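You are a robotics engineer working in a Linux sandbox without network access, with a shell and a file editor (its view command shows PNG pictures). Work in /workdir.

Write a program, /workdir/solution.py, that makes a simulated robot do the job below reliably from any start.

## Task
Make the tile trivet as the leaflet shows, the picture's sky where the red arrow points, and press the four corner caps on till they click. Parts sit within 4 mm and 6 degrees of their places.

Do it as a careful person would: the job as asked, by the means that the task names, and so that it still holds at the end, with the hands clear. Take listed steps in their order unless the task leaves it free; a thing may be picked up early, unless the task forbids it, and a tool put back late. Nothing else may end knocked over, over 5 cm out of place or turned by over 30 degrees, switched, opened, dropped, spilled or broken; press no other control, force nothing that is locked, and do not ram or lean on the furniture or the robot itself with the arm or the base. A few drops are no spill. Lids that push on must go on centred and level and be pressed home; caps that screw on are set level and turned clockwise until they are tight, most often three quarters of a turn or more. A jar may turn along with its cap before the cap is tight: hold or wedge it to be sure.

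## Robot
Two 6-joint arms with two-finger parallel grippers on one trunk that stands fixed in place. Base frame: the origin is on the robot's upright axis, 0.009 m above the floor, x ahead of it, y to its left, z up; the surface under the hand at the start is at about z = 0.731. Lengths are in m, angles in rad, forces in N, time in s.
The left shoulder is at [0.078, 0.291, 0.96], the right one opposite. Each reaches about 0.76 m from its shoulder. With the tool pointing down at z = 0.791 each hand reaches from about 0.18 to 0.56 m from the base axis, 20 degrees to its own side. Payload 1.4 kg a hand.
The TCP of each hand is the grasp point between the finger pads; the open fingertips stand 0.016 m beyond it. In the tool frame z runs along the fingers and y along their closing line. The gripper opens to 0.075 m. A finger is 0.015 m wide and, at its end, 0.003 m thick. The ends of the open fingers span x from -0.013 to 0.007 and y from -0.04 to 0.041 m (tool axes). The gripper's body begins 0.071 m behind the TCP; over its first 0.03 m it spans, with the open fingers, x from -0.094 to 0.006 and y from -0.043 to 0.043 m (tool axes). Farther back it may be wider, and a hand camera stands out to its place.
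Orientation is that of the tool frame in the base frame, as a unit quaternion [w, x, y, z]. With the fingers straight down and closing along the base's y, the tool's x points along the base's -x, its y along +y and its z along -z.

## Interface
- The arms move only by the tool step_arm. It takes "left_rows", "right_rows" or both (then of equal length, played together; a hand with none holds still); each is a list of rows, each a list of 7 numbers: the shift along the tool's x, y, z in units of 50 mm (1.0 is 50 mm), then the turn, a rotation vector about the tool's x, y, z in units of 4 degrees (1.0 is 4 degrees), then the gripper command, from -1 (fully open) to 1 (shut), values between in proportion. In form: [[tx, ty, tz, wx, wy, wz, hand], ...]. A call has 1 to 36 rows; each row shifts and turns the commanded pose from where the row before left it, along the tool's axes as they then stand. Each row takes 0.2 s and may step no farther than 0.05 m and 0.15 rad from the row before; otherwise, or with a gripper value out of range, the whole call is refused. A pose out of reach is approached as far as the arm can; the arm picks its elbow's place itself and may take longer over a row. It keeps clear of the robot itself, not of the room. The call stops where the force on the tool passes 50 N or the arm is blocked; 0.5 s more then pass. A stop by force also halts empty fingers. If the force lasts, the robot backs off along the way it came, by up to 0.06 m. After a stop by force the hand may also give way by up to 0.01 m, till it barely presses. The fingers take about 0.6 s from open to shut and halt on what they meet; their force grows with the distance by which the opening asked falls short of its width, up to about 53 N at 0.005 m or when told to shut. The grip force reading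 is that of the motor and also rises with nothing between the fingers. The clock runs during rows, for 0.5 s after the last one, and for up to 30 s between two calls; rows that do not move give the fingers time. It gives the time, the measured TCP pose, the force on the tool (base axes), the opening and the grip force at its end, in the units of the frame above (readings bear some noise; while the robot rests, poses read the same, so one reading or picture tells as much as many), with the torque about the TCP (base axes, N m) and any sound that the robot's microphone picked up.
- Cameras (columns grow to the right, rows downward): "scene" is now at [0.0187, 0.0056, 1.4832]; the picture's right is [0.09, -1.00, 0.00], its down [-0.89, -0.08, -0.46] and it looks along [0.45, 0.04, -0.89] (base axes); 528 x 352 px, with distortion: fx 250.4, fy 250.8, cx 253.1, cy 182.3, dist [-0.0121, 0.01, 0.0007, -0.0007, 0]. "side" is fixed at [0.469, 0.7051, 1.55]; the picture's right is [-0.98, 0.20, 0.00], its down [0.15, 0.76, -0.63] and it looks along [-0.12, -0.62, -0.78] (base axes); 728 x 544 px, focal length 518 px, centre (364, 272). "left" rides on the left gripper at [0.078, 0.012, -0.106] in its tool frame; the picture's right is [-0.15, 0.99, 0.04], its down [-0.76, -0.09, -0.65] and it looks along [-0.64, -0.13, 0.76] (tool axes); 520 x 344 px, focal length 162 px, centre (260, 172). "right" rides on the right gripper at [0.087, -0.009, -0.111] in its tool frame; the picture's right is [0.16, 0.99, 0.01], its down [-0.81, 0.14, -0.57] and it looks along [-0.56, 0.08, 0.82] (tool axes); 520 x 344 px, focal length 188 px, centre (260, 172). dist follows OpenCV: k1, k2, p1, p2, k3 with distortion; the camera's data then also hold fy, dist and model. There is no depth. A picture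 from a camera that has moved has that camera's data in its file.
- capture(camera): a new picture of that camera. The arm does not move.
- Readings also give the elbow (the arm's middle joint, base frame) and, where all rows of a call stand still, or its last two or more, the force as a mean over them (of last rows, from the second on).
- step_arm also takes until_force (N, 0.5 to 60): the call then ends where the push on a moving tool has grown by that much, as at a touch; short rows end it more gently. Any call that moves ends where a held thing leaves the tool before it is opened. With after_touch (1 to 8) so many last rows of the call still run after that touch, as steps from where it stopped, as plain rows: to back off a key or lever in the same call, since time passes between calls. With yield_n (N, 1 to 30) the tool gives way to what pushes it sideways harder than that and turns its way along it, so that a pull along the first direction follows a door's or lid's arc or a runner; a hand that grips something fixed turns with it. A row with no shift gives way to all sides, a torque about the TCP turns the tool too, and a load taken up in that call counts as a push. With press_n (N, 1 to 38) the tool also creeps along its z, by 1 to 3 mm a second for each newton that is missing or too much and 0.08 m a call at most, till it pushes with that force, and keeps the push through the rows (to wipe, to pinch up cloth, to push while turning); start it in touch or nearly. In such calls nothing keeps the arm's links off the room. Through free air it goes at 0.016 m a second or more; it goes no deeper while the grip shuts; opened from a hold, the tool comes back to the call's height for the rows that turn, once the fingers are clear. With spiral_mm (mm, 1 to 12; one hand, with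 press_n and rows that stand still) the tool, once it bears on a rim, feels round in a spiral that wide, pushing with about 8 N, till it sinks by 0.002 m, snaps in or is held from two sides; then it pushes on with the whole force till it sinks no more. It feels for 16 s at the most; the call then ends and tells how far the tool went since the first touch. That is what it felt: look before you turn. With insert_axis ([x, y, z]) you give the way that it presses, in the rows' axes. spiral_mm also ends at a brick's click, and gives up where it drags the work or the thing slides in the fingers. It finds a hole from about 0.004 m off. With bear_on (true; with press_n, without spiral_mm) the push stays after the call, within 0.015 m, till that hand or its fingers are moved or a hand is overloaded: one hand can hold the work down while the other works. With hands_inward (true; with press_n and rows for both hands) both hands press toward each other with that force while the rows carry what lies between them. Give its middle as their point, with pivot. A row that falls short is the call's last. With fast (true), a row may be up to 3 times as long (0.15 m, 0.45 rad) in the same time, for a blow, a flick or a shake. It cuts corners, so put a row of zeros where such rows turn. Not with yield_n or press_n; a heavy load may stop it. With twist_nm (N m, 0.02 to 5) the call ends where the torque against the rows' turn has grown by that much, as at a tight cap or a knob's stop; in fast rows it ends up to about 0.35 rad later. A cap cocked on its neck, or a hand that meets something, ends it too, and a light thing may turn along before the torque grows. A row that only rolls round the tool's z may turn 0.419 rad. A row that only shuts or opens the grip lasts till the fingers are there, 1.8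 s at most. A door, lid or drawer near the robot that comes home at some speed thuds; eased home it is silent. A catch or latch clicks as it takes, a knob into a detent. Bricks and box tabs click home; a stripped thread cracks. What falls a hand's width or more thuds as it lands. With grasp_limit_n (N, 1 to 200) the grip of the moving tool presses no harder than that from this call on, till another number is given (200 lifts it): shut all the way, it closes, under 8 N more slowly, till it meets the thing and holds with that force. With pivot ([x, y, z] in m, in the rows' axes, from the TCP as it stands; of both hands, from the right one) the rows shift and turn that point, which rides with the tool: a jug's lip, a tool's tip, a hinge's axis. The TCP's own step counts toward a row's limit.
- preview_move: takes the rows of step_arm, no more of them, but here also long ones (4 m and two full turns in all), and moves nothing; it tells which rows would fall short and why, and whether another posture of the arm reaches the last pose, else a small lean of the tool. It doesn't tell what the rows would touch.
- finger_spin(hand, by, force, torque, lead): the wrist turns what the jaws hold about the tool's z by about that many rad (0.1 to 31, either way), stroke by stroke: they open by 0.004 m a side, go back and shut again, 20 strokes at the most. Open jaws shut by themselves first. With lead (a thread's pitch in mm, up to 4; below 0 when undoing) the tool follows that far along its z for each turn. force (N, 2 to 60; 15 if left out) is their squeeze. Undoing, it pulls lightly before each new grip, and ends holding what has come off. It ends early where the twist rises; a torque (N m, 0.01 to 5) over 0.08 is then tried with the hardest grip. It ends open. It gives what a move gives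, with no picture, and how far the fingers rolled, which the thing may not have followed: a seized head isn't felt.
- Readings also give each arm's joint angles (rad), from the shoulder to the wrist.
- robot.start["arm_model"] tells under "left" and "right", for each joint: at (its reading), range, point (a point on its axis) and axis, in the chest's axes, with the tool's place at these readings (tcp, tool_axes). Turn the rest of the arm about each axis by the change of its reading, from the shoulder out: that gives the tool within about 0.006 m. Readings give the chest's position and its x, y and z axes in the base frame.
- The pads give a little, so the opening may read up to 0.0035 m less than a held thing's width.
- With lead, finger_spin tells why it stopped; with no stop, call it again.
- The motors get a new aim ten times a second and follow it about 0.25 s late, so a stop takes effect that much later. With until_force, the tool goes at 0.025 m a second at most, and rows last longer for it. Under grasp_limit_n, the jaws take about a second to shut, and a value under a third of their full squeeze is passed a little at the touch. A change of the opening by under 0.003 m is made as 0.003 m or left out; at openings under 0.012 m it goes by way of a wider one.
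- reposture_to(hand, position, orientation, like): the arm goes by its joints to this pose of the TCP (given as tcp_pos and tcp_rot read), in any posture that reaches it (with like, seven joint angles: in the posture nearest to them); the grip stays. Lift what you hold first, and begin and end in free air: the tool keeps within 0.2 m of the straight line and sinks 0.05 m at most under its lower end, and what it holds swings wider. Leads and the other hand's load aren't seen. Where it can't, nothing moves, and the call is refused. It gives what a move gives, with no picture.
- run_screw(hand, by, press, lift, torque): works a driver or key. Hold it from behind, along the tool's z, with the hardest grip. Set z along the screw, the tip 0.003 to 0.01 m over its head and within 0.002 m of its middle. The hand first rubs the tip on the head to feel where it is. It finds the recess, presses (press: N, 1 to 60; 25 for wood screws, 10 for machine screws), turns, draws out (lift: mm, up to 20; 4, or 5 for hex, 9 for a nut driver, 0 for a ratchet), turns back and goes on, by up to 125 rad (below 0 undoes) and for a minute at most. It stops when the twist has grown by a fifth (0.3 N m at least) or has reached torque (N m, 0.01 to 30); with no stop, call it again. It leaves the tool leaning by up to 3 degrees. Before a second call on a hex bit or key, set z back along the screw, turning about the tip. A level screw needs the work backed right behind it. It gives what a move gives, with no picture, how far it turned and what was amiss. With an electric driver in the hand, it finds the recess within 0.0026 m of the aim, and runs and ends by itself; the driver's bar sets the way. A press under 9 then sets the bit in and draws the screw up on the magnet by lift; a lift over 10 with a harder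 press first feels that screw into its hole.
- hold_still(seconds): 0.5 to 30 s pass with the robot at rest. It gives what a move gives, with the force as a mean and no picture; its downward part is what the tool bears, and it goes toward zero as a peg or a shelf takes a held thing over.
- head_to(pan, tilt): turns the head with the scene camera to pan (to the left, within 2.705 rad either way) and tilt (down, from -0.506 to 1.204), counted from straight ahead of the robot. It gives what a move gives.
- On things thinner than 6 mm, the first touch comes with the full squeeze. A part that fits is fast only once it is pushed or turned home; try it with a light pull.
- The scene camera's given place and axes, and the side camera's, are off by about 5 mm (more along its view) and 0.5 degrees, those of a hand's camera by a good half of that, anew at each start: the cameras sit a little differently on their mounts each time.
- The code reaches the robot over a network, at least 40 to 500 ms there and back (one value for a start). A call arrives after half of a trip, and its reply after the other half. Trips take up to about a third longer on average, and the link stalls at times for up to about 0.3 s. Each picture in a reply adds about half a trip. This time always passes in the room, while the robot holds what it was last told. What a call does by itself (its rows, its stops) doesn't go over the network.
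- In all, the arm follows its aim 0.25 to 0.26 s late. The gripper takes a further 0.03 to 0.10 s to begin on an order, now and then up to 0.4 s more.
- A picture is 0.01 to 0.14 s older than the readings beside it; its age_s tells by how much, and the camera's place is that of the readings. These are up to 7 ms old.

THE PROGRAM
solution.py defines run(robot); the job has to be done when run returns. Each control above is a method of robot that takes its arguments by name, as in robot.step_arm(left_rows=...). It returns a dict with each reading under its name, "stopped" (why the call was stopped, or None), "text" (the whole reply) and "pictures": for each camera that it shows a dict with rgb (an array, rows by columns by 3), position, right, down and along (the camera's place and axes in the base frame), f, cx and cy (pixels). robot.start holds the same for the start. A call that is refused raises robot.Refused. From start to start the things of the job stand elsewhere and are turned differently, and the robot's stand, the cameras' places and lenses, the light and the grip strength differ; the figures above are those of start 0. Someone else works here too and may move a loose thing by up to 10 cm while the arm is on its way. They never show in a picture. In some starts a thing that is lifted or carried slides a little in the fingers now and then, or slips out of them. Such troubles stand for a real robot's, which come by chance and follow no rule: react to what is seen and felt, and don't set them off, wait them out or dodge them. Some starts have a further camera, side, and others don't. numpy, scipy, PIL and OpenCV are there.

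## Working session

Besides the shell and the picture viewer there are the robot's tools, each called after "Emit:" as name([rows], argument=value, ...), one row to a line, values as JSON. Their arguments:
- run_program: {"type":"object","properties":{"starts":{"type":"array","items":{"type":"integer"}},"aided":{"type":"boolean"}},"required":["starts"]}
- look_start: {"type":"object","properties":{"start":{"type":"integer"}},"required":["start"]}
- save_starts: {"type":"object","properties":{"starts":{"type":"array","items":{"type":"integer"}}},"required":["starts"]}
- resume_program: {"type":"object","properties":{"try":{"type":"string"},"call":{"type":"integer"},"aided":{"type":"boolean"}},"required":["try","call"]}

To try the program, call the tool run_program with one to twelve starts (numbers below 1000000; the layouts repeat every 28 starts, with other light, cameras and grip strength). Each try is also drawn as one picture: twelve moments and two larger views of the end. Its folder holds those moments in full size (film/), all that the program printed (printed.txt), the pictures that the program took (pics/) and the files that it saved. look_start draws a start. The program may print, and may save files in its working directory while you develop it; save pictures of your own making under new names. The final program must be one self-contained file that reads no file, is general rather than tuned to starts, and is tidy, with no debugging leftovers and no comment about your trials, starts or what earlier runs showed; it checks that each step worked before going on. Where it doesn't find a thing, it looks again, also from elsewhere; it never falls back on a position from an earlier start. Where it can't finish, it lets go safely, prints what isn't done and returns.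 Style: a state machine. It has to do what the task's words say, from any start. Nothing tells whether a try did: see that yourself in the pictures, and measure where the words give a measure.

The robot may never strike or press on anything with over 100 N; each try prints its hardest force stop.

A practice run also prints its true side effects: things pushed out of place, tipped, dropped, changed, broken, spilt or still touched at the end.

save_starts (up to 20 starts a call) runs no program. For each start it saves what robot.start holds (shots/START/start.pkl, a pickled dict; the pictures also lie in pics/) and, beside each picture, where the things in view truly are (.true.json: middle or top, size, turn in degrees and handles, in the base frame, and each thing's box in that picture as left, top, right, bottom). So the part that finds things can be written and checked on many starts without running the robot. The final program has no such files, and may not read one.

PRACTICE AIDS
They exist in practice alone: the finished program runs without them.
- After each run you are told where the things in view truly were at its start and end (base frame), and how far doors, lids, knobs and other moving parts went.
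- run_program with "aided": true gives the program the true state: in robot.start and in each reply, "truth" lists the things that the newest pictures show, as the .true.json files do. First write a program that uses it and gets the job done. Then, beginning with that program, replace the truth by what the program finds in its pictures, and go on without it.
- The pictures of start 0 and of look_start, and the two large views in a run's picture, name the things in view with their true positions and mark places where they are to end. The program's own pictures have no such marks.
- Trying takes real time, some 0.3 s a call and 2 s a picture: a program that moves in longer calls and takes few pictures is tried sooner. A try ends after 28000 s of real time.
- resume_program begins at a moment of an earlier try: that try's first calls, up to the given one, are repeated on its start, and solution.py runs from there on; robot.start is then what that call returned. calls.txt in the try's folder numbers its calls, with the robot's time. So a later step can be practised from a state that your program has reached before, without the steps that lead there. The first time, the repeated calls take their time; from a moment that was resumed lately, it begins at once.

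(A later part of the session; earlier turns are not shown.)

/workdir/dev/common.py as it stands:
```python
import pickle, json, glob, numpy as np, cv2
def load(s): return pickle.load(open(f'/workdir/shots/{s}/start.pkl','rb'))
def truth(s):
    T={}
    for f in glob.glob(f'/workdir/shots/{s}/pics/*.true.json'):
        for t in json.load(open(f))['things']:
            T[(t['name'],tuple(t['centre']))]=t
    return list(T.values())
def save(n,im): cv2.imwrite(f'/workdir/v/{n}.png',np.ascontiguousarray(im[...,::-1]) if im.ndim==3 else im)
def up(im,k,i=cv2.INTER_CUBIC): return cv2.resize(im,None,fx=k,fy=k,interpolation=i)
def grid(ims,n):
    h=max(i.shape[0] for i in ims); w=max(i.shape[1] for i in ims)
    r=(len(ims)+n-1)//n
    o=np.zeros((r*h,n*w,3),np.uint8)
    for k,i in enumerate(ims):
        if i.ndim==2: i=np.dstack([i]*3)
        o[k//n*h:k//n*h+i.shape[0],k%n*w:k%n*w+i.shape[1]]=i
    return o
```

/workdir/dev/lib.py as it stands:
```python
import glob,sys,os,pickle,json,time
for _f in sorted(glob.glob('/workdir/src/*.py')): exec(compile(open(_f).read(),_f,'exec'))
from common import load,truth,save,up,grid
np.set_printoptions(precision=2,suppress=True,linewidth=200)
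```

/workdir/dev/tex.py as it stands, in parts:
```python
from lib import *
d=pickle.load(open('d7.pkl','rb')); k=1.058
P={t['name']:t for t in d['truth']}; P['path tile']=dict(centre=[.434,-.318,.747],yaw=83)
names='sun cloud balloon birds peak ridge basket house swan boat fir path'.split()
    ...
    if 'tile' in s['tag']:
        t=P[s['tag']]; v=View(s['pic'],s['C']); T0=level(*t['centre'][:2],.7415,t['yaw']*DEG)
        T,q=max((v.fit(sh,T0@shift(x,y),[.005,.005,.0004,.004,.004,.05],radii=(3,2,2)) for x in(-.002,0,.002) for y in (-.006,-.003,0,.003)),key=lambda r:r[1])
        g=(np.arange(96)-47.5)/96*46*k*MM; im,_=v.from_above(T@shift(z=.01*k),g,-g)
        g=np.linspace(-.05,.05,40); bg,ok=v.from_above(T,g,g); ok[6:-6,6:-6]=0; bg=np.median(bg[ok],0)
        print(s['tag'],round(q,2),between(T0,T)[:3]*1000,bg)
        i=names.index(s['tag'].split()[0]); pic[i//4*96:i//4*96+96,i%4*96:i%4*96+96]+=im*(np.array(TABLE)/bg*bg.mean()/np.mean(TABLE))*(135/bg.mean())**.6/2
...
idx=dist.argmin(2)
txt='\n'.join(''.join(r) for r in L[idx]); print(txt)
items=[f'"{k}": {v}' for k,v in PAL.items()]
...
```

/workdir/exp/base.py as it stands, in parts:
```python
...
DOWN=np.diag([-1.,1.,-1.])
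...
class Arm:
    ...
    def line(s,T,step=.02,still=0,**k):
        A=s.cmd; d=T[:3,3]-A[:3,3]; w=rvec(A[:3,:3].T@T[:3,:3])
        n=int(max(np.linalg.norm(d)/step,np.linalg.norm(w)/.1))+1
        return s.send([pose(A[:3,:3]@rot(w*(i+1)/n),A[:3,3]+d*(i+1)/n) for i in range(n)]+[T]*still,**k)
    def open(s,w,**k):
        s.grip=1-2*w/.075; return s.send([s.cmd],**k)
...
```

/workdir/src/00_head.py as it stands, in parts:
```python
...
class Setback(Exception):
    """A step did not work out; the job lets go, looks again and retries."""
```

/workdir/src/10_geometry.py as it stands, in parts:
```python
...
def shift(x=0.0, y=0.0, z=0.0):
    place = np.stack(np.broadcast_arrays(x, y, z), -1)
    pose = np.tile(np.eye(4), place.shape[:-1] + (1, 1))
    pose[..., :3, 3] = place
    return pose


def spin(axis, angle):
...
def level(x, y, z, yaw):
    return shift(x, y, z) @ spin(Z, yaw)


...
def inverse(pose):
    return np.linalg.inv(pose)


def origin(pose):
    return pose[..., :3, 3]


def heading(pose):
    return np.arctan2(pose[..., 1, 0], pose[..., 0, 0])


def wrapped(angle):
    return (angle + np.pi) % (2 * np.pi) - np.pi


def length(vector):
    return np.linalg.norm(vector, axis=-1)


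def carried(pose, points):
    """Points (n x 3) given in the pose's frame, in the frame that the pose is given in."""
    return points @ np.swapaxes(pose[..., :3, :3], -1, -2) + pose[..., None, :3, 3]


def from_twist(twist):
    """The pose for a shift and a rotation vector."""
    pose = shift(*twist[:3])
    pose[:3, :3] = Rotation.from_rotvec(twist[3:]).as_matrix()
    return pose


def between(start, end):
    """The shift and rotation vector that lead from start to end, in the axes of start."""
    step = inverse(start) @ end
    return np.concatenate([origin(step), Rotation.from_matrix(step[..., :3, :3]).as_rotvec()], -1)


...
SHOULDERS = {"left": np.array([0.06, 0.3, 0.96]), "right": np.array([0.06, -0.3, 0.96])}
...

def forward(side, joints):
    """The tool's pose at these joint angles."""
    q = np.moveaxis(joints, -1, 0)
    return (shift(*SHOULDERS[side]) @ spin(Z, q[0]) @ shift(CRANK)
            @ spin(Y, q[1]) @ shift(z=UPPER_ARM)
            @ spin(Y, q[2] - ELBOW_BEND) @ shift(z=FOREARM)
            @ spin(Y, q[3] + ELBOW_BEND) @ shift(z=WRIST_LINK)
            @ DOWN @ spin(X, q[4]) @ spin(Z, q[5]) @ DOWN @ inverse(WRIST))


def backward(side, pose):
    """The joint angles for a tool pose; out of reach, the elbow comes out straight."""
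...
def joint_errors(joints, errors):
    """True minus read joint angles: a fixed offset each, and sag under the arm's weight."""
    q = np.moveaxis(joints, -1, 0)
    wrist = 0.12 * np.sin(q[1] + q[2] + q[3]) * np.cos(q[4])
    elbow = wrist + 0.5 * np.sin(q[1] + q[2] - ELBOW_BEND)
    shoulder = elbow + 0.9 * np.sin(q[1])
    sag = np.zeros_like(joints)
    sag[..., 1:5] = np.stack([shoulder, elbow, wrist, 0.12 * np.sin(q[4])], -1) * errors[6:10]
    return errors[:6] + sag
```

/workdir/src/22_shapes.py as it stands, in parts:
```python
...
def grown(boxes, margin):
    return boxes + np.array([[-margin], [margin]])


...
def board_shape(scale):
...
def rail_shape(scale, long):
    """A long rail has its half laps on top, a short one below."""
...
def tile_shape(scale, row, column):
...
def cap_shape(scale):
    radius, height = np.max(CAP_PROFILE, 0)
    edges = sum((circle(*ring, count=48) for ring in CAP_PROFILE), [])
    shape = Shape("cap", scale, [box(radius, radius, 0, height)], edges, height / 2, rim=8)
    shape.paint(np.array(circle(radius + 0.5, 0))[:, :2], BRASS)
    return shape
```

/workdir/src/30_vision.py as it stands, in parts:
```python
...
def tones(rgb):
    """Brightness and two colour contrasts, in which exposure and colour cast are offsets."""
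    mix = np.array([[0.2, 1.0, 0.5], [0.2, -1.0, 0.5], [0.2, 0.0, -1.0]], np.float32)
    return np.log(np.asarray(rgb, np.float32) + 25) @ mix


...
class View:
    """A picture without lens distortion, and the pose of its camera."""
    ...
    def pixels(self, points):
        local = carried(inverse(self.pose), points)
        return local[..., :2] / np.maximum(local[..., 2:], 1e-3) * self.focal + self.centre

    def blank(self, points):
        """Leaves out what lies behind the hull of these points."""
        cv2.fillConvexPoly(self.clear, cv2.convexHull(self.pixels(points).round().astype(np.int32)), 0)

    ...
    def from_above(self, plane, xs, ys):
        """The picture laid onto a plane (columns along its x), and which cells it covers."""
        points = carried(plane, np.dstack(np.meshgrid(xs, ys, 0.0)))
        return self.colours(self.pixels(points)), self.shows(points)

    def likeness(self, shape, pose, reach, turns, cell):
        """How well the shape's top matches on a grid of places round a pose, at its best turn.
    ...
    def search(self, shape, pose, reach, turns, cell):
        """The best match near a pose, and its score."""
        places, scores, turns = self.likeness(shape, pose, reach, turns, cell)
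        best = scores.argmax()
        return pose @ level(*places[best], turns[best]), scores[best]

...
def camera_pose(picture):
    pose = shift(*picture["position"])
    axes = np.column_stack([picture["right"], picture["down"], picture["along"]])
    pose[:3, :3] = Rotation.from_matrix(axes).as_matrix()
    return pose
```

View /workdir/v/a.png

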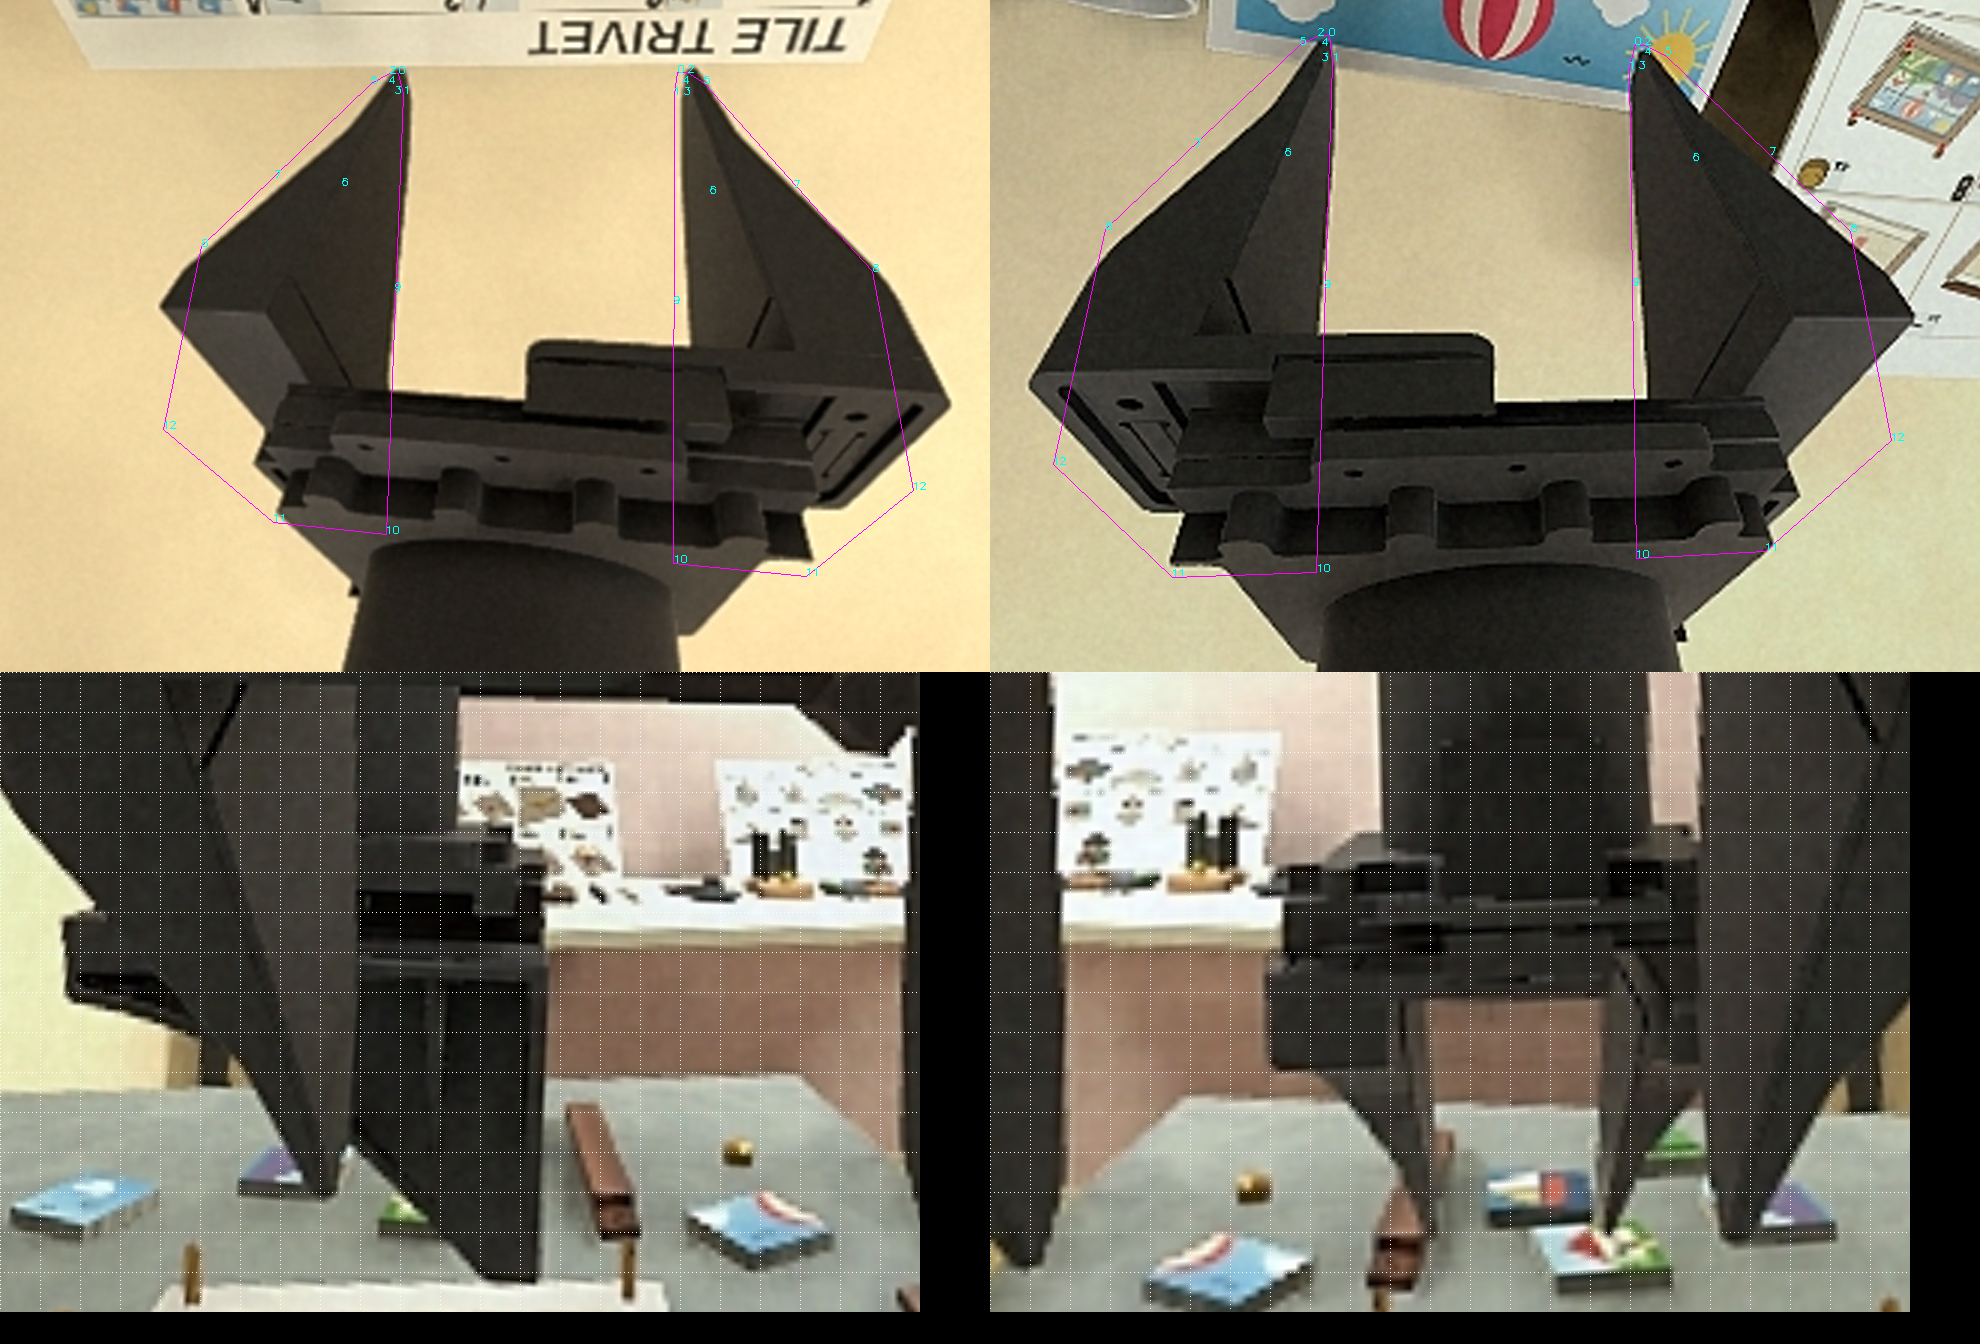

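```bash
cd /workdir/src && cat > 40_arm.py <<'E'
# ---------------------------------------------------------------- the arms

TIP = shift(z=0.016)
WIDEST = 0.075
ROW_UNITS = np.repeat([0.05, 4 * DEG], 3)
FINGER = MM * np.array([[9, -1.5, 17], [-9, -1.5, 17], [9, 5, 17], [9, 14, -15], [9, 34, -52],
                        [9, 34, -72], [-90, -1.5, -72]])
PALM = MM * np.array([[8, 70, -58], [8, -70, -58], [0, 60, -160], [0, -60, -160]])
# Likely size of an arm's errors: joint offsets, sag, and the camera's shift and turn on its mount.
ERROR_SPREAD = np.repeat([0.02, 0.05, 0.03, 0.003, 0.005], [4, 2, 4, 3, 3])


def hand_at(spot, tilt=0.0, roll=0.0):
    """The tool pose with the fingertips at a spot, closing along its y, leaning along its x."""
    return spot @ spin(X, roll) @ spin(Y, -np.asarray(tilt)) @ DOWN @ inverse(TIP)


class Arm:
    """One arm with its gripper and camera. Its poses are true ones, not readings."""

    def __init__(self, robot, side):
        self.robot, self.side = robot, side
        self.errors = np.zeros(len(ERROR_SPREAD))
        self.note(robot.start)
        self.opening = self.width

    def note(self, reply):
        w, x, y, z = reply[self.side + "_tcp_rot"]
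        self.reading = shift(*reply[self.side + "_tcp_pos"])
        self.reading[:3, :3] = Rotation.from_quat([x, y, z, w]).as_matrix()
        self.joints = backward(self.side, self.reading)
        self.width = reply[self.side + "_width"]

    @property
    def pose(self):
        return self.pose_at(self.joints)

    def pose_at(self, joints):
        return forward(self.side, joints + joint_errors(joints, self.errors))

    def joints_for(self, pose):
        joints = backward(self.side, pose)
        return joints - joint_errors(joints - joint_errors(joints, self.errors), self.errors)

    def reaches(self, pose, margin=0.0):
        joints = self.joints_for(pose)
        return ((joints > JOINTS_LOW + margin) & (joints < JOINTS_HIGH - margin)).all(-1)

    def play(self, steps, **options):
        """Sends steps (shift and turn in the tool's axes) as rows; returns the last reply."""
        rows = [[*(step / ROW_UNITS).tolist(), float(1 - 2 * min(self.opening / WIDEST, 1))]
                for step in steps]
        for first in range(0, len(rows), 36):
            reply = self.robot.step_arm(**{self.side + "_rows": rows[first:first + 36]}, **options)
            self.note(reply)
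            if reply["stopped"] and not options:
                raise Setback(reply["stopped"])
        return reply

    def follow(self, path):
        readings = np.array([self.reading, *forward(self.side, self.joints_for(np.array(path)))])
        self.play(between(readings[:-1], readings[1:]))

    def go(self, goal, stride=0.015):
        """Moves along a straight line."""
        start = self.pose
        whole = between(start, goal)
        count = int(max(length(whole[:3]) / stride, length(whole[3:]) / 0.08)) + 1
        self.follow([start @ from_twist(whole * (i + 1) / count) for i in range(count)])

    def settle(self, goal, tolerance=2 * MM):
        """Goes to the goal and takes up what the soft joints leave over."""
        for _ in range(6):
            if length(origin(goal) - origin(self.pose)) < tolerance:
                break
            self.go(goal)

    def nudge(self, vector, rows=1, **options):
        """Shifts the aim by a vector; against something, that makes a light push."""
        step = np.r_[vector @ self.pose[:3, :3] / rows, 0, 0, 0]
        return self.play([step] * rows, **options)

    def grip(self, opening, **options):
        self.opening = opening
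        self.play(np.zeros((2, 6)), **options)

    def look(self):
        picture = self.robot.capture(camera=self.side)["pictures"][self.side]
        self.mount = inverse(self.reading) @ camera_pose(picture)
        pose = self.pose
        view = View(picture, pose @ self.mount @ from_twist(self.errors[10:]))
        for hand in 1, -1:
            view.blank(carried(pose, (FINGER + [0, self.width / 2, 0]) * [1, hand, 1]))
        view.blank(carried(pose, PALM))
        return view


def calibrate(sightings, board):
    """Finds the arms' errors from their views of the resting board.

    A sighting holds an arm's joints, its camera mount and the board's pose in that camera.
    Returns the board's true pose and the factor by which the kit is larger than assumed.
    """
    arms = list(sightings)
    spread = np.r_[0.02, 0.02, 0.02, 0.05, 0.03, np.tile(ERROR_SPREAD, len(arms))]
    noise = np.repeat([0.7 * MM, 0.12 * DEG], 3)

    def unpack(values):
        values = values * spread
        return board @ level(*values[:4]), 1 + values[4], values[5:].reshape(len(arms), -1)

    def misfit(values):
        place, factor, all_errors = unpack(values)
        misses = [values]
        for arm, errors in zip(arms, all_errors):
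            joints, mounts, seen = (np.array(column) for column in zip(*sightings[arm]))
            seen[:, :3, 3] *= factor
            tool = forward(arm.side, joints + joint_errors(joints, errors))
            misses += list(between(place, tool @ mounts @ from_twist(errors[10:]) @ seen) / noise)
        return np.concatenate(misses)

    place, factor, all_errors = unpack(least_squares(misfit, 0 * spread, loss="soft_l1", f_scale=2,
                                                     ftol=1e-5).x)
    for arm, errors in zip(arms, all_errors):
        arm.errors = errors
    return place, factor
E
cd ../dev && cat > t5.py <<'E'
from lib import *
class Fake:
    def __init__(s): s.start=load(0)
    def capture(s,camera): return {'pictures':{camera:s.pic}}
def setarm(a,s):
    a.reading=s['T']; a.joints=backward(a.side,s['T']); a.width=s['width']; a.robot.pic=s['pic']
if __name__=='__main__':
  for st in (21,0,10):
    d=pickle.load(open(f'../runs/004_start{st}/d.pkl','rb')); b=d['truth'][0]; kt=(b['size'][0]+b['size'][1])/.436
    t=time.time(); v=View(d['scene'][0],camera_pose(d['scene'][0])); sh=board_shape(1)
    B,sc=v.search(sh,level(.47,0,.745,0),[.25,.5],np.arange(0,360,10)*DEG,.006)
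    B,q=v.fit(sh,B,[.02,.02,.08,1e-4,1e-4,.1],radii=(6,4,3,2,2))
    k=(v.pose[2,3]-.745)/(v.pose[2,3]-B[2,3]); B=level(*(origin(v.pose)+k*(origin(B)-origin(v.pose))),heading(B))
    print(st,'scene',sc,q,k,kt,origin(B)*1000,heading(B)/DEG,b['centre'],b['yaw'],b['foot_top_z'][0]+.012*kt,time.time()-t)
    sh=board_shape(k); S={}; log=[]; A={}
    for h in('left','right'):
        a=A[h]=Arm(Fake(),h); t=time.time()
        for i,s in enumerate([s for s in d['snaps'] if s['h']==h and not s['tag']]):
            setarm(a,s); v=a.look()
            G,sc=v.search(sh,B,.06,np.arange(-12,13,3)*DEG,.003)
            T,q=v.fit(sh,G,[.02,.02,.02,.1,.1,.1],radii=(10,6,4,2,2)); log.append('%.2f/%.2f'%(sc,q))
            if q>.6:
                S.setdefault(a,[]).append((a.joints,a.mount,inverse(v.pose)@T))
                if len(S[a])in(1,3): calibrate(S,B)
        print(' '.join(log[:14]),len(S[a]),time.time()-t)
    for sl in (slice(0,10),slice(10,20),slice(20,30),slice(0,40)):
        t=time.time(); P,f=calibrate({a:s[sl] for a,s in S.items() if s[sl]},B)
        print('k %.4f'%(k*f/kt),origin(P)*1000,'%.2f'%(heading(P)/DEG),[a.errors[10:13]*1000 for a in S],'%.1fs'%(time.time()-t))
    pickle.dump(({a.side:s for a,s in S.items()},B,k,kt,{a.side:a.errors for a in S},P,f),open(f's{st}.pkl','wb'))
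E
python t5.py
```

```text
21 scene 0.90206987 0.9175757575757576 1.0813574578626266 1.0573394495412842 [467.04  71.33 745.  ] -91.09598658336934 [0.463, 0.075, 0.76] -91.0 0.7536880733944954 0.31859731674194336
0.88/1.00 0.86/0.99 0.86/1.00 0.78/0.99 0.75/1.00 0.83/1.00 0.87/1.00 0.88/0.99 0.85/1.00 0.87/0.99 0.89/1.00 0.89/0.99 0.87/0.99 0.89/0.99 35 3.5045082569122314
0.88/1.00 0.86/0.99 0.86/1.00 0.78/0.99 0.75/1.00 0.83/1.00 0.87/1.00 0.88/0.99 0.85/1.00 0.87/0.99 0.89/1.00 0.89/0.99 0.87/0.99 0.89/0.99 35 4.006421804428101
k 1.0160 [462.99  70.85 753.09] -91.29 [array([-3.41,  0.77, -1.58]), array([ 1.5 ,  0.31, -1.53])] 0.2s
k 1.0051 [461.29  70.2  754.72] -91.40 [array([-3.97, -0.43,  0.07]), array([ 0.7 ,  2.96, -2.02])] 0.2s
k 1.0089 [463.38  71.48 753.84] -91.24 [array([-4.34,  1.17, -1.63]), array([ 1.18,  2.14, -0.88])] 0.2s
k 1.0094 [462.57  71.48 754.35] -91.24 [array([-3.98,  0.42, -0.76]), array([ 1.38,  1.84, -1.19])] 0.3s
0 scene 0.88078165 0.9346246973365617 0.932145182530944 0.9288990825688074 [433.12 106.48 745.  ] -84.9710689825086 [0.423, 0.098, 0.748] -85.0 0.7421467889908256 0.31916165351867676
0.89/0.98 0.88/1.00 0.91/1.00 0.80/1.00 0.84/1.00 0.85/0.99 0.91/0.99 0.93/0.99 0.88/1.00 0.92/1.00 0.92/0.99 0.95/0.99 0.94/1.00 0.92/0.99 36 3.31583833694458
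0.89/0.98 0.88/1.00 0.91/1.00 0.80/1.00 0.84/1.00 0.85/0.99 0.91/0.99 0.93/0.99 0.88/1.00 0.92/1.00 0.92/0.99 0.95/0.99 0.94/1.00 0.92/0.99 36 3.6603822708129883
k 1.0081 [420.32  94.4  744.73] -86.26 [array([-0.75, -0.22, -5.08]), array([ 0.98,  0.95, -2.71])] 0.2s
k 1.0037 [418.26  93.17 747.62] -86.39 [array([-1.68, -1.48, -4.03]), array([ 0.47,  0.01, -2.65])] 0.2s
k 1.0054 [419.78  93.49 743.64] -86.29 [array([-2.03, -1.09, -4.78]), array([ 0.2 , -0.81, -1.1 ])] 0.2s
k 1.0049 [419.09  93.37 747.06] -86.40 [array([-1.44, -0.94, -4.3 ]), array([ 0.46, -0.44, -1.37])] 0.3s
10 scene 0.96294475 0.9515151515151515 1.0094170030843437 0.9839449541284404 [453.64 -53.07 745.  ] -82.1942841589524 [0.45, -0.06, 0.757] -82.0 0.7508073394495413 0.30345773696899414
0.79/0.98 0.80/0.98 0.72/0.98 0.75/0.95 0.89/0.93 0.77/0.95 0.89/0.95 0.92/0.96 0.91/0.98 0.90/0.92 0.94/0.95 0.66/0.97 0.81/0.99 0.83/0.98 36 3.2178149223327637
0.79/0.98 0.80/0.98 0.72/0.98 0.75/0.95 0.89/0.93 0.77/0.95 0.89/0.95 0.92/0.96 0.91/0.98 0.90/0.92 0.94/0.95 0.66/0.97 0.81/0.99 0.83/0.98 36 3.6383042335510254
k 1.0102 [444.76 -55.69 752.43] -81.55 [array([-1.19,  0.18,  0.2 ]), array([1.79, 4.18, 0.46])] 0.2s
k 1.0106 [443.39 -54.24 753.01] -81.43 [array([-0.89, -0.52,  0.04]), array([ 2.69,  4.91, -0.35])] 0.2s
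k 1.0185 [444.67 -54.12 747.89] -81.47 [array([-0.51, -0.26,  0.14]), array([2.62, 3.01, 0.41])] 0.1s
k 1.0107 [443.29 -55.36 753.57] -81.52 [array([-1.29, -0.26,  0.72]), array([2.47, 4.2 , 0.35])] 0.2s
```

```bash
cd /workdir/dev && cat > t6.py <<'E'
from lib import *
def fw(side,q,L):
    q=q.T
    return (shift(*SHOULDERS[side]) @ spin(Z, q[0]) @ shift(CRANK+L[0],L[4])
            @ spin(Y, q[1]) @ shift(z=UPPER_ARM+L[1])
            @ spin(Y, q[2] - ELBOW_BEND) @ shift(z=FOREARM+L[2])
            @ spin(Y, q[3] + ELBOW_BEND) @ shift(z=WRIST_LINK+L[3])
            @ DOWN @ spin(X, q[4]) @ spin(Z, q[5]) @ DOWN @ inverse(WRIST))
G=dict(lash=(slice(21,27),.005,1/DEG),tilt=(slice(27,29),.02,1/DEG),link=(slice(29,34),.003,1000),gain=(slice(34,40),.02,100),ecc=(slice(40,52),.02,1/DEG))
for st in (21,0,10):
    S,B,k,kt,E,P,f=pickle.load(open(f's{st}.pkl','rb'))
    for h in S:
        Q,M,C=(np.array(c) for c in zip(*S[h])); sg=np.clip(np.diff(Q,axis=0,prepend=Q[:1])/.005,-1,1)
        for use in ([],['lash'],['lash','tilt'],['lash','tilt','link'],['lash','tilt','gain']):
            sd=np.zeros(52); sd[:16]=ERROR_SPREAD; sd[16:21]=[.02,.02,.02,.05,.03]
            for u in use: sd[G[u][0]]=G[u][1]
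            def r(x):
                x=x*sd; c=C.copy(); c[:,:3,3]*=kt/k*(1+x[20]); q=Q+joint_errors(Q,x)+sg*x[21:27]+(Q-Q.mean(0))*x[34:40]
                return between(P@level(*x[16:20])@from_twist([0,0,0,x[27],x[28],0]),fw(h,q,x[29:34])@M@from_twist(x[10:16])@c)/np.repeat([MM,DEG],3)
            o=least_squares(lambda x:np.r_[(r(x)/np.repeat([.3,.08],3)).ravel(),x],np.zeros(52),loss='soft_l1',f_scale=2); x=o.x*sd
            print(st,h,1.48*np.median(abs(r(o.x)),0),'k %.2f'%(x[20]*100),*[(u,x[G[u][0]]*G[u][2]) for u in use[-1:]])
E
python t6.py
```

```text
21 left [0.91 0.33 0.58 0.08 0.22 0.17] k 0.89
21 left [0.31 0.24 0.41 0.09 0.23 0.09] k 0.11 ('lash', array([-0.12, -0.03, -0.01, -0.02, -0.06, -0.04]))
21 left [0.25 0.24 0.22 0.05 0.08 0.04] k -0.51 ('tilt', array([-1.27,  0.24]))
21 left [0.29 0.2  0.26 0.07 0.07 0.04] k -0.40 ('link', array([ 2.62, -0.91, -0.21,  0.55, -0.05]))
21 left [0.33 0.22 0.28 0.06 0.07 0.04] k -1.33 ('gain', array([-0.22, -0.63, -1.43, -1.26, -1.23, -0.01]))
21 right [0.59 0.68 0.5  0.12 0.11 0.13] k 0.60
21 right [0.27 0.26 0.46 0.13 0.09 0.11] k -0.06 ('lash', array([-0.1 ,  0.  ,  0.01, -0.01, -0.06, -0.03]))
21 right [0.28 0.21 0.17 0.1  0.06 0.05] k -0.32 ('tilt', array([-0.97, -0.22]))
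21 right [0.33 0.2  0.19 0.09 0.06 0.05] k -0.39 ('link', array([ 1.41, -0.92, -0.1 , -0.87, -0.87]))
21 right [0.3  0.26 0.17 0.1  0.05 0.05] k -0.87 ('gain', array([-0.28, -0.37, -0.79, -0.56, -0.62,  0.1 ]))
0 left [0.78 0.45 0.66 0.09 0.23 0.17] k 0.44
0 left [0.23 0.22 0.53 0.08 0.18 0.1 ] k -0.10 ('lash', array([-0.12, -0.05, -0.03, -0.03, -0.05, -0.02]))
0 left [0.25 0.28 0.22 0.07 0.09 0.06] k -0.48 ('tilt', array([-1.02,  0.02]))
0 left [0.24 0.22 0.23 0.08 0.09 0.05] k -0.73 ('link', array([ 2.88, -1.57, -1.  ,  0.06,  0.13]))
0 left [0.24 0.19 0.22 0.09 0.08 0.05] k -1.65 ('gain', array([-0.2 , -0.21, -1.63, -1.47, -1.21, -0.  ]))
0 right [0.9  0.92 0.81 0.12 0.16 0.14] k 0.74
0 right [0.45 0.32 0.8  0.11 0.17 0.14] k -0.01 ('lash', array([-0.15, -0.04, -0.03, -0.04, -0.03, -0.01]))
0 right [0.27 0.28 0.2  0.11 0.09 0.04] k -0.37 ('tilt', array([-1.47,  0.02]))
0 right [0.25 0.29 0.22 0.1  0.1  0.04] k -0.56 ('link', array([ 0.59, -1.67, -0.03,  0.19, -1.61]))
0 right [0.27 0.28 0.19 0.1  0.08 0.05] k -0.81 ('gain', array([-0.2 , -0.4 , -0.8 , -1.04, -0.77, -0.06]))
10 left [0.77 1.08 0.93 0.1  0.16 0.17] k 0.94
10 left [0.35 0.48 0.71 0.09 0.17 0.13] k 0.32 ('lash', array([-0.12, -0.04,  0.01, -0.  , -0.05, -0.05]))
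10 left [0.34 0.52 0.25 0.11 0.11 0.07] k -0.03 ('tilt', array([-0.92,  0.15]))
10 left [0.36 0.52 0.29 0.1  0.11 0.07] k -0.40 ('link', array([ 1.3 , -2.41, -1.22,  0.43,  1.84]))
10 left [0.38 0.56 0.23 0.1  0.1  0.08] k -0.83 ('gain', array([-0.4 , -0.31, -1.41, -1.39, -0.88, -0.12]))
10 right [1.   0.53 0.7  0.11 0.21 0.15] k 0.97
10 right [0.33 0.22 0.5  0.09 0.21 0.09] k 0.03 ('lash', array([-0.15,  0.01, -0.01, -0.01, -0.05, -0.02]))
10 right [0.21 0.16 0.2  0.08 0.07 0.04] k -0.29 ('tilt', array([-1.19,  0.13]))
10 right [0.26 0.17 0.19 0.08 0.07 0.04] k 0.02 ('link', array([ 2.15,  0.36,  0.07, -0.61, -0.44]))
10 right [0.19 0.11 0.17 0.09 0.06 0.04] k -0.57 ('gain', array([-0.08, -0.24, -0.49, -0.92, -0.81,  0.01]))
```

```bash
cd /workdir && python - <<'E'
import re
p='src/10_geometry.py'; s=open(p).read()
s=s.replace('''

def forward(side''','''BACKLASH = 0.12 * DEG
# Likely size of an arm's errors: joint offsets, sag, the camera's mount and the arm's own mount.
OFFSETS, SAG, CAMERA_MOUNT, ARM_MOUNT = slice(0, 6), slice(6, 10), slice(10, 16), slice(16, 22)
ERROR_SPREAD = np.repeat([0.02, 0.05, 0.03, 0.003, 0.005, 0.001, 0.02, 0.001],
                         [4, 2, 4, 3, 3, 3, 2, 1])


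def forward(side''').replace('errors[6:10]','errors[SAG]').replace('errors[:6]','errors[OFFSETS]')
s+='''

def arm_mount(side, errors):
    return shift(*SHOULDERS[side]) @ from_twist(errors[ARM_MOUNT]) @ shift(*-SHOULDERS[side])


def true_pose(side, joints, errors):
    return arm_mount(side, errors) @ forward(side, joints + joint_errors(joints, errors))
'''
open(p,'w').write(s)
p='src/40_arm.py'; s=open(p).read()
s=re.sub(r'# Likely size.*\nERROR_SPREAD.*\n','',s)
s=s.replace('''        self.note(robot.start)
''','''        self.swing = 0.0
        self.note(robot.start)
''').replace('''        self.width = reply''','''        # The first joint's link trails its motor by the play in the gear.
        self.swing = np.clip(self.swing, self.joints[0] - BACKLASH, self.joints[0] + BACKLASH)
        self.lead = self.joints[0] - self.swing
        self.joints[0] = self.swing
        self.width = reply''')
s=s.replace('''        return self.pose_at(self.joints)

    def pose_at(self, joints):
        return forward(self.side, joints + joint_errors(joints, self.errors))
''','''        return true_pose(self.side, self.joints, self.errors)
''').replace("joints = backward(self.side, pose)","joints = backward(self.side, inverse(arm_mount(self.side, self.errors)) @ pose)")
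s=s.replace('''        readings = np.array([self.reading, *forward(self.side, self.joints_for(np.array(path)))])
''','''        joints = self.joints_for(np.array(path))
        last_swing = np.diff(joints[:, 0], prepend=self.swing)[-1]
        joints[:, 0] += np.clip(self.lead + 1.5 * last_swing, -BACKLASH, BACKLASH)
        readings = np.array([self.reading, *forward(self.side, joints)])
''')
s=s.replace('errors[10:]','errors[CAMERA_MOUNT]')
s=s.replace('''            tool = forward(arm.side, joints + joint_errors(joints, errors))
            misses += list(between(place, tool @ mounts @ from_twist(errors[CAMERA_MOUNT]) @ seen) / noise)
''','''            camera = true_pose(arm.side, joints, errors) @ mounts @ from_twist(errors[CAMERA_MOUNT])
            misses += list(between(place, camera @ seen) / noise)
''').replace('[0.7 * MM, 0.12 * DEG]','[0.35 * MM, 0.09 * DEG]')
open(p,'w').write(s)
s=open('dev/t5.py').read()
s=s.replace("a.reading=s['T']; a.joints=backward(a.side,s['T']); a.width=s['width'];","a.note({a.side+'_tcp_rot':Rotation.from_matrix(s['T'][:3,:3]).as_quat(scalar_first=True),a.side+'_tcp_pos':s['T'][:3,3],a.side+'_width':s['width']});")
s=s.replace("        print(' '.join(log[:14]),len(S[a]),time.time()-t)\n","").replace("[a.errors[10:13]*1000 for a in S]","*[np.r_[a.errors[10:13]*1000,a.errors[19:21]/DEG] for a in S]")
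open('dev/t5.py','w').write(s)
E
cd dev; python t5.py
python - <<'E'
s=open('tex.py').read()
s=s.replace("d=pickle.load(open('d7.pkl','rb')); k=1.058","""from t5 import Fake,setarm
d=pickle.load(open('d7.pkl','rb')); _,_,k,kt,E,PB,f=pickle.load(open('s21.pkl','rb')); k*=f
A={h:Arm(Fake(),h) for h in E}
for s in d['snaps']:
    a=A[s['h']]; a.errors=E[s['h']]; setarm(a,s); s['C']=a.look().pose; s['TT']=a.pose
    if s['tag'] in('until','press'): print('tip over board',(origin(inverse(PB)@a.pose@TIP))*1000)
pickle.dump(d,open('d7.pkl','wb'))
GA=PB@inverse(level(.463,.075,.7537,-91*DEG))""").replace("T0=level(*t['centre'][:2],.7415,","T0=GA@level(*t['centre'][:2],.741,").replace('.0004','.0008').replace("for y in (-.006,-.003,0,.003)","for y in (-.002,0,.002)").replace("; print(txt)","").replace("print(s['tag'],round(q,2),between(T0,T)[:3]*1000,bg)","print(s['tag'][:4],round(q,2),(between(T0,T)[:3]*1000).round(1),end=' | ')").replace('[.434,-.318,.747]','[.434,-.317,.747]')
open('tex.py','w').write(s)
E
python tex.py
```

```text
21 scene 0.90206987 0.9175757575757576 1.0813574578626266 1.0573394495412842 [467.04  71.33 745.  ] -91.09598658336934 [0.463, 0.075, 0.76] -91.0 0.7536880733944954 0.32647061347961426
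k 0.9971 [463.25  70.66 759.41] -91.29 [-3.42  1.78  0.52 -0.06 -1.15] [ 1.39  2.08 -0.8   0.13 -1.1 ] 0.6s
k 0.9966 [462.    70.47 761.36] -91.17 [-3.89  1.6   0.34 -0.42 -1.32] [ 1.55  3.39 -1.43  0.1  -0.8 ] 0.5s
k 0.9967 [464.05  70.16 758.44] -91.31 [-3.98  1.93  0.44 -0.17 -1.08] [ 1.74  3.72 -1.67  0.46 -1.02] 0.5s
k 0.9955 [463.29  70.73 760.42] -91.19 [-3.65  1.21  1.26 -0.27 -1.29] [ 1.58  2.71 -0.69  0.32 -1.06] 0.5s
0 scene 0.88078165 0.9346246973365617 0.932145182530944 0.9288990825688074 [433.12 106.48 745.  ] -84.9710689825086 [0.423, 0.098, 0.748] -85.0 0.7421467889908256 0.3327188491821289
k 0.9960 [420.13  92.7  749.22] -86.43 [-0.78  0.26 -3.43  0.07 -0.99] [ 0.48  0.92 -1.98  0.05 -1.67] 0.4s
k 0.9959 [417.88  93.48 752.82] -86.36 [-1.51  0.32 -3.85 -0.04 -0.99] [ 0.29  1.87 -2.76  0.02 -1.43] 0.3s
k 0.9965 [420.04  92.81 748.2 ] -86.36 [-1.6   0.01 -3.61  0.33 -0.64] [-0.03  0.71 -1.21  0.01 -1.31] 0.4s
k 0.9957 [419.44  92.74 749.84] -86.44 [-1.23 -0.69 -2.7   0.07 -1.01] [ 0.37  0.48 -1.14  0.19 -1.56] 0.4s
10 scene 0.96294475 0.9515151515151515 1.0094170030843437 0.9839449541284404 [453.64 -53.07 745.  ] -82.1942841589524 [0.45, -0.06, 0.757] -82.0 0.7508073394495413 0.3288114070892334
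k 1.0046 [445.15 -54.6  754.4 ] -81.51 [-1.04  0.21  0.7   0.15 -0.7 ] [ 1.83  5.08  0.51  0.02 -1.32] 0.4s
k 0.9971 [443.83 -54.8  759.01] -81.42 [-0.76  1.07  1.34  0.2  -0.81] [ 2.11  6.24  0.6  -0.04 -1.02] 0.5s
k 1.0022 [444.59 -53.81 755.14] -81.34 [-0.53  1.54  0.58 -0.09 -0.97] [ 2.33  4.94  1.05 -0.13 -0.96] 0.4s
k 0.9989 [444.02 -54.44 757.42] -81.43 [-1.02  0.87  1.57 -0.08 -1.02] [ 2.21  5.04  1.59  0.03 -1.15] 0.7s
tip over board [ -0.27 -27.68  -0.67]
tip over board [ -0.2  -28.23  -1.28]
tip over board [ -0.53 -28.2   -0.99]
tip over board [  0.71 -26.41  -2.66]
clou 0.94 [ 0.4 -1.3 -0.2] | clou 0.97 [ 0.3 -0.2 -0.4] | bird 1.0 [-0.4  0.1 -0.7] | bird 1.0 [-1.4 -1.3 -0.3] | peak 0.92 [-0.4 -0.1  0.6] | peak 1.0 [-1.7 -0.1 -0.1] | hous 0.98 [ 0.2 -0.2 -0.2] | hous 0.97 [-0.4  0.2 -0.3] | boat 0.94 [-0.4 -1.  -1.1] | boat 0.89 [-0.6 -1.2 -1.4] | fir  0.98 [ 0.2  1.7 -1.8] | fir  0.94 [ 1.1  1.2 -1.3] | sun  1.0 [ 0.6  1.8 -0.1] | sun  0.98 [-1.3  1.   0.3] | ball 0.97 [-0.3 -2.1 -0.6] | ball 0.95 [ 0.8 -1.4 -0.8] | ridg 0.97 [-2.2 -1.2 -0.1] | ridg 0.94 [-0.8 -2.9 -0.5] | bask 0.91 [-1.9 -0.8 -0.6] | bask 0.88 [-1.7 -1.6 -0.3] | swan 0.98 [-1.5 -0.2 -0.9] | swan 0.98 [-1.1 -0.5 -0.9] | path 0.62 [-0.6  1.9 -0.6] | path 0.8 [3.  2.3 0.5] | [((223, 214, 189), 2995), ((71, 126, 48), 9190), ((82, 148, 187), 8523), ((37, 75, 110), 4271), ((89, 53, 31), 679), ((195, 42, 40), 2611), ((221, 170, 23), 2185), ((145, 183, 199), 11492), ((200, 174, 114), 1345), ((93, 86, 124), 8275), ((137, 144, 74), 1339), ((113, 165, 192), 9853), ((168, 197, 207), 7435), ((44, 94, 132), 6142), ((235, 236, 228), 3039), ((98, 155, 60), 1735), ((36, 73, 39), 2127), ((204, 77, 41), 1079), ((173, 56, 40), 1037), ((55, 116, 157), 3763)]
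```

```bash
cd /workdir/src && cat > 50_table.py <<'E'
# ---------------------------------------------------------------- the table and what is on it

TABLE_HEIGHT = 0.735  # roughly; the calibration finds it
CELL = 2 * MM
MAP_X, MAP_Y = np.arange(0, 1.0, CELL), np.arange(-0.9, 0.9, CELL)
PLATFORM = MM * np.array([box(175, 420, 0, 160)])
COLUMNS = MM * np.array([box(55, 55, 0, 260, 60, y) for y in (-300, 300)])
ALL_TURNS = {"board": np.arange(0, 360, 10) * DEG, "tile": np.arange(0, 360, 15) * DEG,
             "rail": np.arange(-90, 90, 3) * DEG, "cap": np.zeros(1)}
SMALL_TURNS = {"board": np.arange(-12, 13, 2) * DEG, "tile": np.arange(-15, 16, 3) * DEG,
               "rail": np.arange(-5, 6) * DEG, "cap": np.zeros(1)}
LEAST_LIKENESS = 0.5


class Part:
    """A piece of the kit: where it lies, and its slot on the board once it is built in."""

    def __init__(self, name, shape):
        self.name, self.shape = name, shape
        self.pose = None
        self.slot = None

    def covers(self, points, margin):
        local = carried(inverse(self.pose), points)
        return (np.abs(local[..., :2]) < self.shape.size[:2] + margin).all(-1)


def map_cells(points):
    """Index of the map cell under each point."""
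    return (np.clip(np.round((points[..., 1] - MAP_Y[0]) / CELL), 0, len(MAP_Y) - 1).astype(int),
            np.clip(np.round((points[..., 0] - MAP_X[0]) / CELL), 0, len(MAP_X) - 1).astype(int))


def depth_inside(mask):
    return CELL * cv2.distanceTransform(mask.astype(np.uint8), cv2.DIST_L2, 5)


def footprint(pose, corners):
    """The four corners of a box's base, in map pixels."""
    (x0, y0, _), (x1, y1, _) = corners
    rows, columns = map_cells(carried(pose, np.array([[x0, y0, 0], [x1, y0, 0],
                                                      [x1, y1, 0], [x0, y1, 0]])))
    return np.int32(np.c_[columns, rows])


class Table:
    """What is known of the table top: its height, its free area and the kit's parts."""

    def __init__(self, height, scale, board_pose):
        self.height, self.unit = height, scale * MM
        self.board = Part("board", board_shape(scale))
        self.board.pose = board_pose
        self.parts = [Part(f"tile {column + 1} of row {row + 1}", tile_shape(scale, row, column))
                      for row in range(3) for column in range(4)]
        for name, shape, count in (("short rail", rail_shape(scale, False), 2),
                                   ("long rail", rail_shape(scale, True), 2),
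                                   ("cap", cap_shape(scale), 4)):
            self.parts += [Part(name, shape) for _ in range(count)]
        self.top = self.fixtures = None

    def loose(self):
        return [part for part in self.parts if part.slot is None and part.pose is not None]

    def solids(self, without=None):
        """Shape and pose of everything that lies on the table or the board."""
        return [(part.shape, part.pose if part.slot is None else self.board.pose @ part.slot)
                for part in [self.board] + self.parts
                if part is not without and (part.pose is not None or part.slot is not None)]

    def chart(self, view):
        """Maps the even surface round the board; whatever ends it is taken to stand tall."""
        rgb, seen = view.from_above(shift(z=self.height), MAP_X, MAP_Y)
        picture = tones(cv2.GaussianBlur(rgb, (0, 0), 1.5))
        cells = np.dstack(np.meshgrid(MAP_X, MAP_Y, self.height))
        around = self.board.covers(cells, 0.08) & ~self.board.covers(cells, 0.02) & seen
        alike = (np.abs(picture - np.median(picture[around], 0)) < [0.25, 0.07, 0.1]).all(2)
        contrast = length(cv2.morphologyEx(picture, cv2.MORPH_GRADIENT, np.ones((3, 3))))
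        patches = ndimage.label(depth_inside(seen & alike & (contrast < 0.04)) > 4 * MM)[0]
        touching = np.flatnonzero(np.bincount(patches[around & (patches > 0)]) > 100)
        top = np.isin(patches, touching) | self.board.covers(cells, 0)
        closing = 0.05
        self.top = depth_inside(ndimage.binary_fill_holes(depth_inside(~top) < closing + 0.012)) > closing
        behind = ~self.top & np.maximum.accumulate(self.top, 1)
        self.fixtures = np.minimum(2 * depth_inside(behind), 0.3)
        for corners in *PLATFORM, *COLUMNS:
            cv2.fillConvexPoly(self.fixtures, footprint(shift(), corners), corners[1, 2])

    def relief(self, without=None):
        """Height of all things above the table, each with a 45 degree skirt as a margin."""
        layers = []
        for shape, pose in self.solids(without):
            for corners in shape.boxes:
                top = pose[2, 3] + corners[1, 2] - self.height
                layers += [(top - skirt, footprint(pose, grown(corners, skirt)))
                           for skirt in np.arange(0, min(top, 0.012), CELL)]
        heights = np.zeros_like(self.fixtures)
        for height, corners in sorted(layers, key=lambda layer: layer[0]):
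            cv2.fillConvexPoly(heights, corners, height)
        return np.maximum(heights, self.fixtures)

    def survey(self, view):
        """Finds the loose parts: near their last places, or else anywhere on the table."""
        for part in self.loose():
            pose, score = view.search(part.shape, part.pose, 0.012, SMALL_TURNS[part.shape.kind],
                                      2.5 * MM)
            part.pose = pose if score > 0.75 else None
        missing = [part for part in self.parts if part.slot is None and part.pose is None]
        middle = shift(0.49, -0.05, self.height)
        scores, turns = {}, {}
        for shape in {part.shape for part in missing}:
            places, scores[shape], turns[shape] = view.likeness(shape, middle, (0.33, 0.75),
                                                                ALL_TURNS[shape.kind], 3 * MM)
        while missing:
            points = carried(middle, places)
            vacant = self.top[map_cells(points)]
            for other in [self.board] + self.loose():
                vacant &= ~other.covers(points, 6 * MM)
            part = max(missing, key=lambda p: (p.shape.kind != "cap", (scores[p.shape] * vacant).max()))
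            missing.remove(part)
            best = (scores[part.shape] * vacant).argmax()
            pose, score = view.search(part.shape, level(*points[best], turns[part.shape][best]),
                                      0.005, SMALL_TURNS[part.shape.kind], 2.5 * MM)
            part.score = score
            if score > LEAST_LIKENESS:
                part.pose = pose


def find_board(view, shape, height):
    """The bare board's pose anywhere in the scene picture; its height follows from its size."""
    guess, score = view.search(shape, shift(0.47, 0, height), (0.28, 0.55), ALL_TURNS["board"], 6 * MM)
    pose, share = view.fit(shape, guess, [0.02, 0.02, 0.08, 1e-4, 1e-4, 0.1], radii=(6, 4, 3, 2, 2))
    if score < LEAST_LIKENESS or share < 0.4:
        raise Setback("the board is not in view")
    return pose
E
cd ../dev && cat > t7.py <<'E'
from lib import *
names='sun cloud balloon birds peak ridge basket house swan boat fir path'.split()
def draw(T,v):
    im,_=v.from_above(shift(z=T.height+.008),MAP_X,MAP_Y); im=im.astype('u1')
    cv2.drawContours(im,cv2.findContours(T.top.astype('u1'),cv2.RETR_LIST,1)[0],-1,(255,0,255))
    for p in T.loose(): cv2.polylines(im,[footprint(p.pose,grown(np.array([-p.shape.size,p.shape.size]),.005))],True,(255,0,0) if p.shape.kind=='cap' else (255,255,0))
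    return np.ascontiguousarray(im.transpose(1,0,2)[::-1,::-1][50:-60,80:-40])
if __name__=='__main__':
  ims=[]
  for st in sys.argv[1:]:
    if st[0]=='p': d=pickle.load(open(f'../runs/004_start{st[1:]}/d.pkl','rb')); pic=d['scene'][0]; tr=d['truth']
    else: pic=load(st)['pictures']['scene']; tr=truth(st)
    b=[t for t in tr if 'board' in t['name']][0]; k=(b['size'][0]+b['size'][1])/.436
    B=level(*b['centre'][:2],b['foot_top_z'][0]+.012*k,b['yaw']*DEG)
    v=View(pic,camera_pose(pic)); t=time.time()
    try: Bs=find_board(v,board_shape(k),.747)
    except Setback: print(st,'no board'); continue
    v.pose=B@inverse(Bs)@v.pose
    T=Table(b['foot_top_z'][0],k,B); T.chart(v); T.survey(v); o=[]
    for i,p in enumerate(T.parts):
        c=[t for t in tr if t['name']==(names[i]+' tile' if i<12 else p.name)]; s='%.2f'%p.score
        if c and p.pose is not None:
            c=min(c,key=lambda t:length(t['centre']-origin(p.pose))); e=length((c['centre']-origin(p.pose))[:2])*1000; a=wrapped((heading(p.pose)-c['yaw']*DEG)*(1 if i<12 else 2))/DEG
            s+='(%d,%d)'%(e,a)
        o.append(s[1:])
    print(st,'%.1fs'%(time.time()-t),*o); ims.append(draw(T,v))
  save('a',grid(ims,2))
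E
python t7.py p0 p10 p21 3 5 11
```

```text
p0 15.5s .69(2,-1) .79(2,0) .84(3,6) .79(1,2) .85(3,2) .80(2,-2) .79(2,0) .71(2,0) .68(1,0) .60(0,2) .83(0,0) .67 .88(4,0) .81(5,0) .85(2,0) .85(1,0) .92 .83 .76 .73
p10 15.7s .80(5,-2) .77(4,-1) .74(0,4) .79(3,0) .87(1,0) .84(2,0) .80(2,0) .64(4,0) .73(4,2) .67(3,2) .83(2,1) .56 .82(8,0) .80(3,1) .83(2,2) .84(3,1) .79 .60 .58 .55
p21 16.4s .89(2,2) .92(0,-2) .90(3,0) .81(1,2) .83(1,-3) .86(4,2) .84(3,-2) .83(1,2) .82(2,2) .71(1,0) .88(2,0) .75 .85(6,-1) .84(6,-1) .86(3,-1) .84(5,0) .82 .85 .74 .62
3 no board
5 16.3s .93(2,-1) .54(684,53) .44 .48 .84(1,0) .54(9,31) .81(2,0) .85(1,0) .41 .26 .45 .28 .81(6,0) .71(8,0) .86(3,2) .40 .86 .83 .77 .49
11 16.5s .66(3,-5) .83(1,1) .80(3,2) .77(1,0) .80(1,-2) .85(2,-1) .74(2,2) .37 .64(4,0) .42 .46 .30 .86(4,-2) .86(7,-2) .88(2,-1) .85(4,0) .80 .73 .71 .69
```

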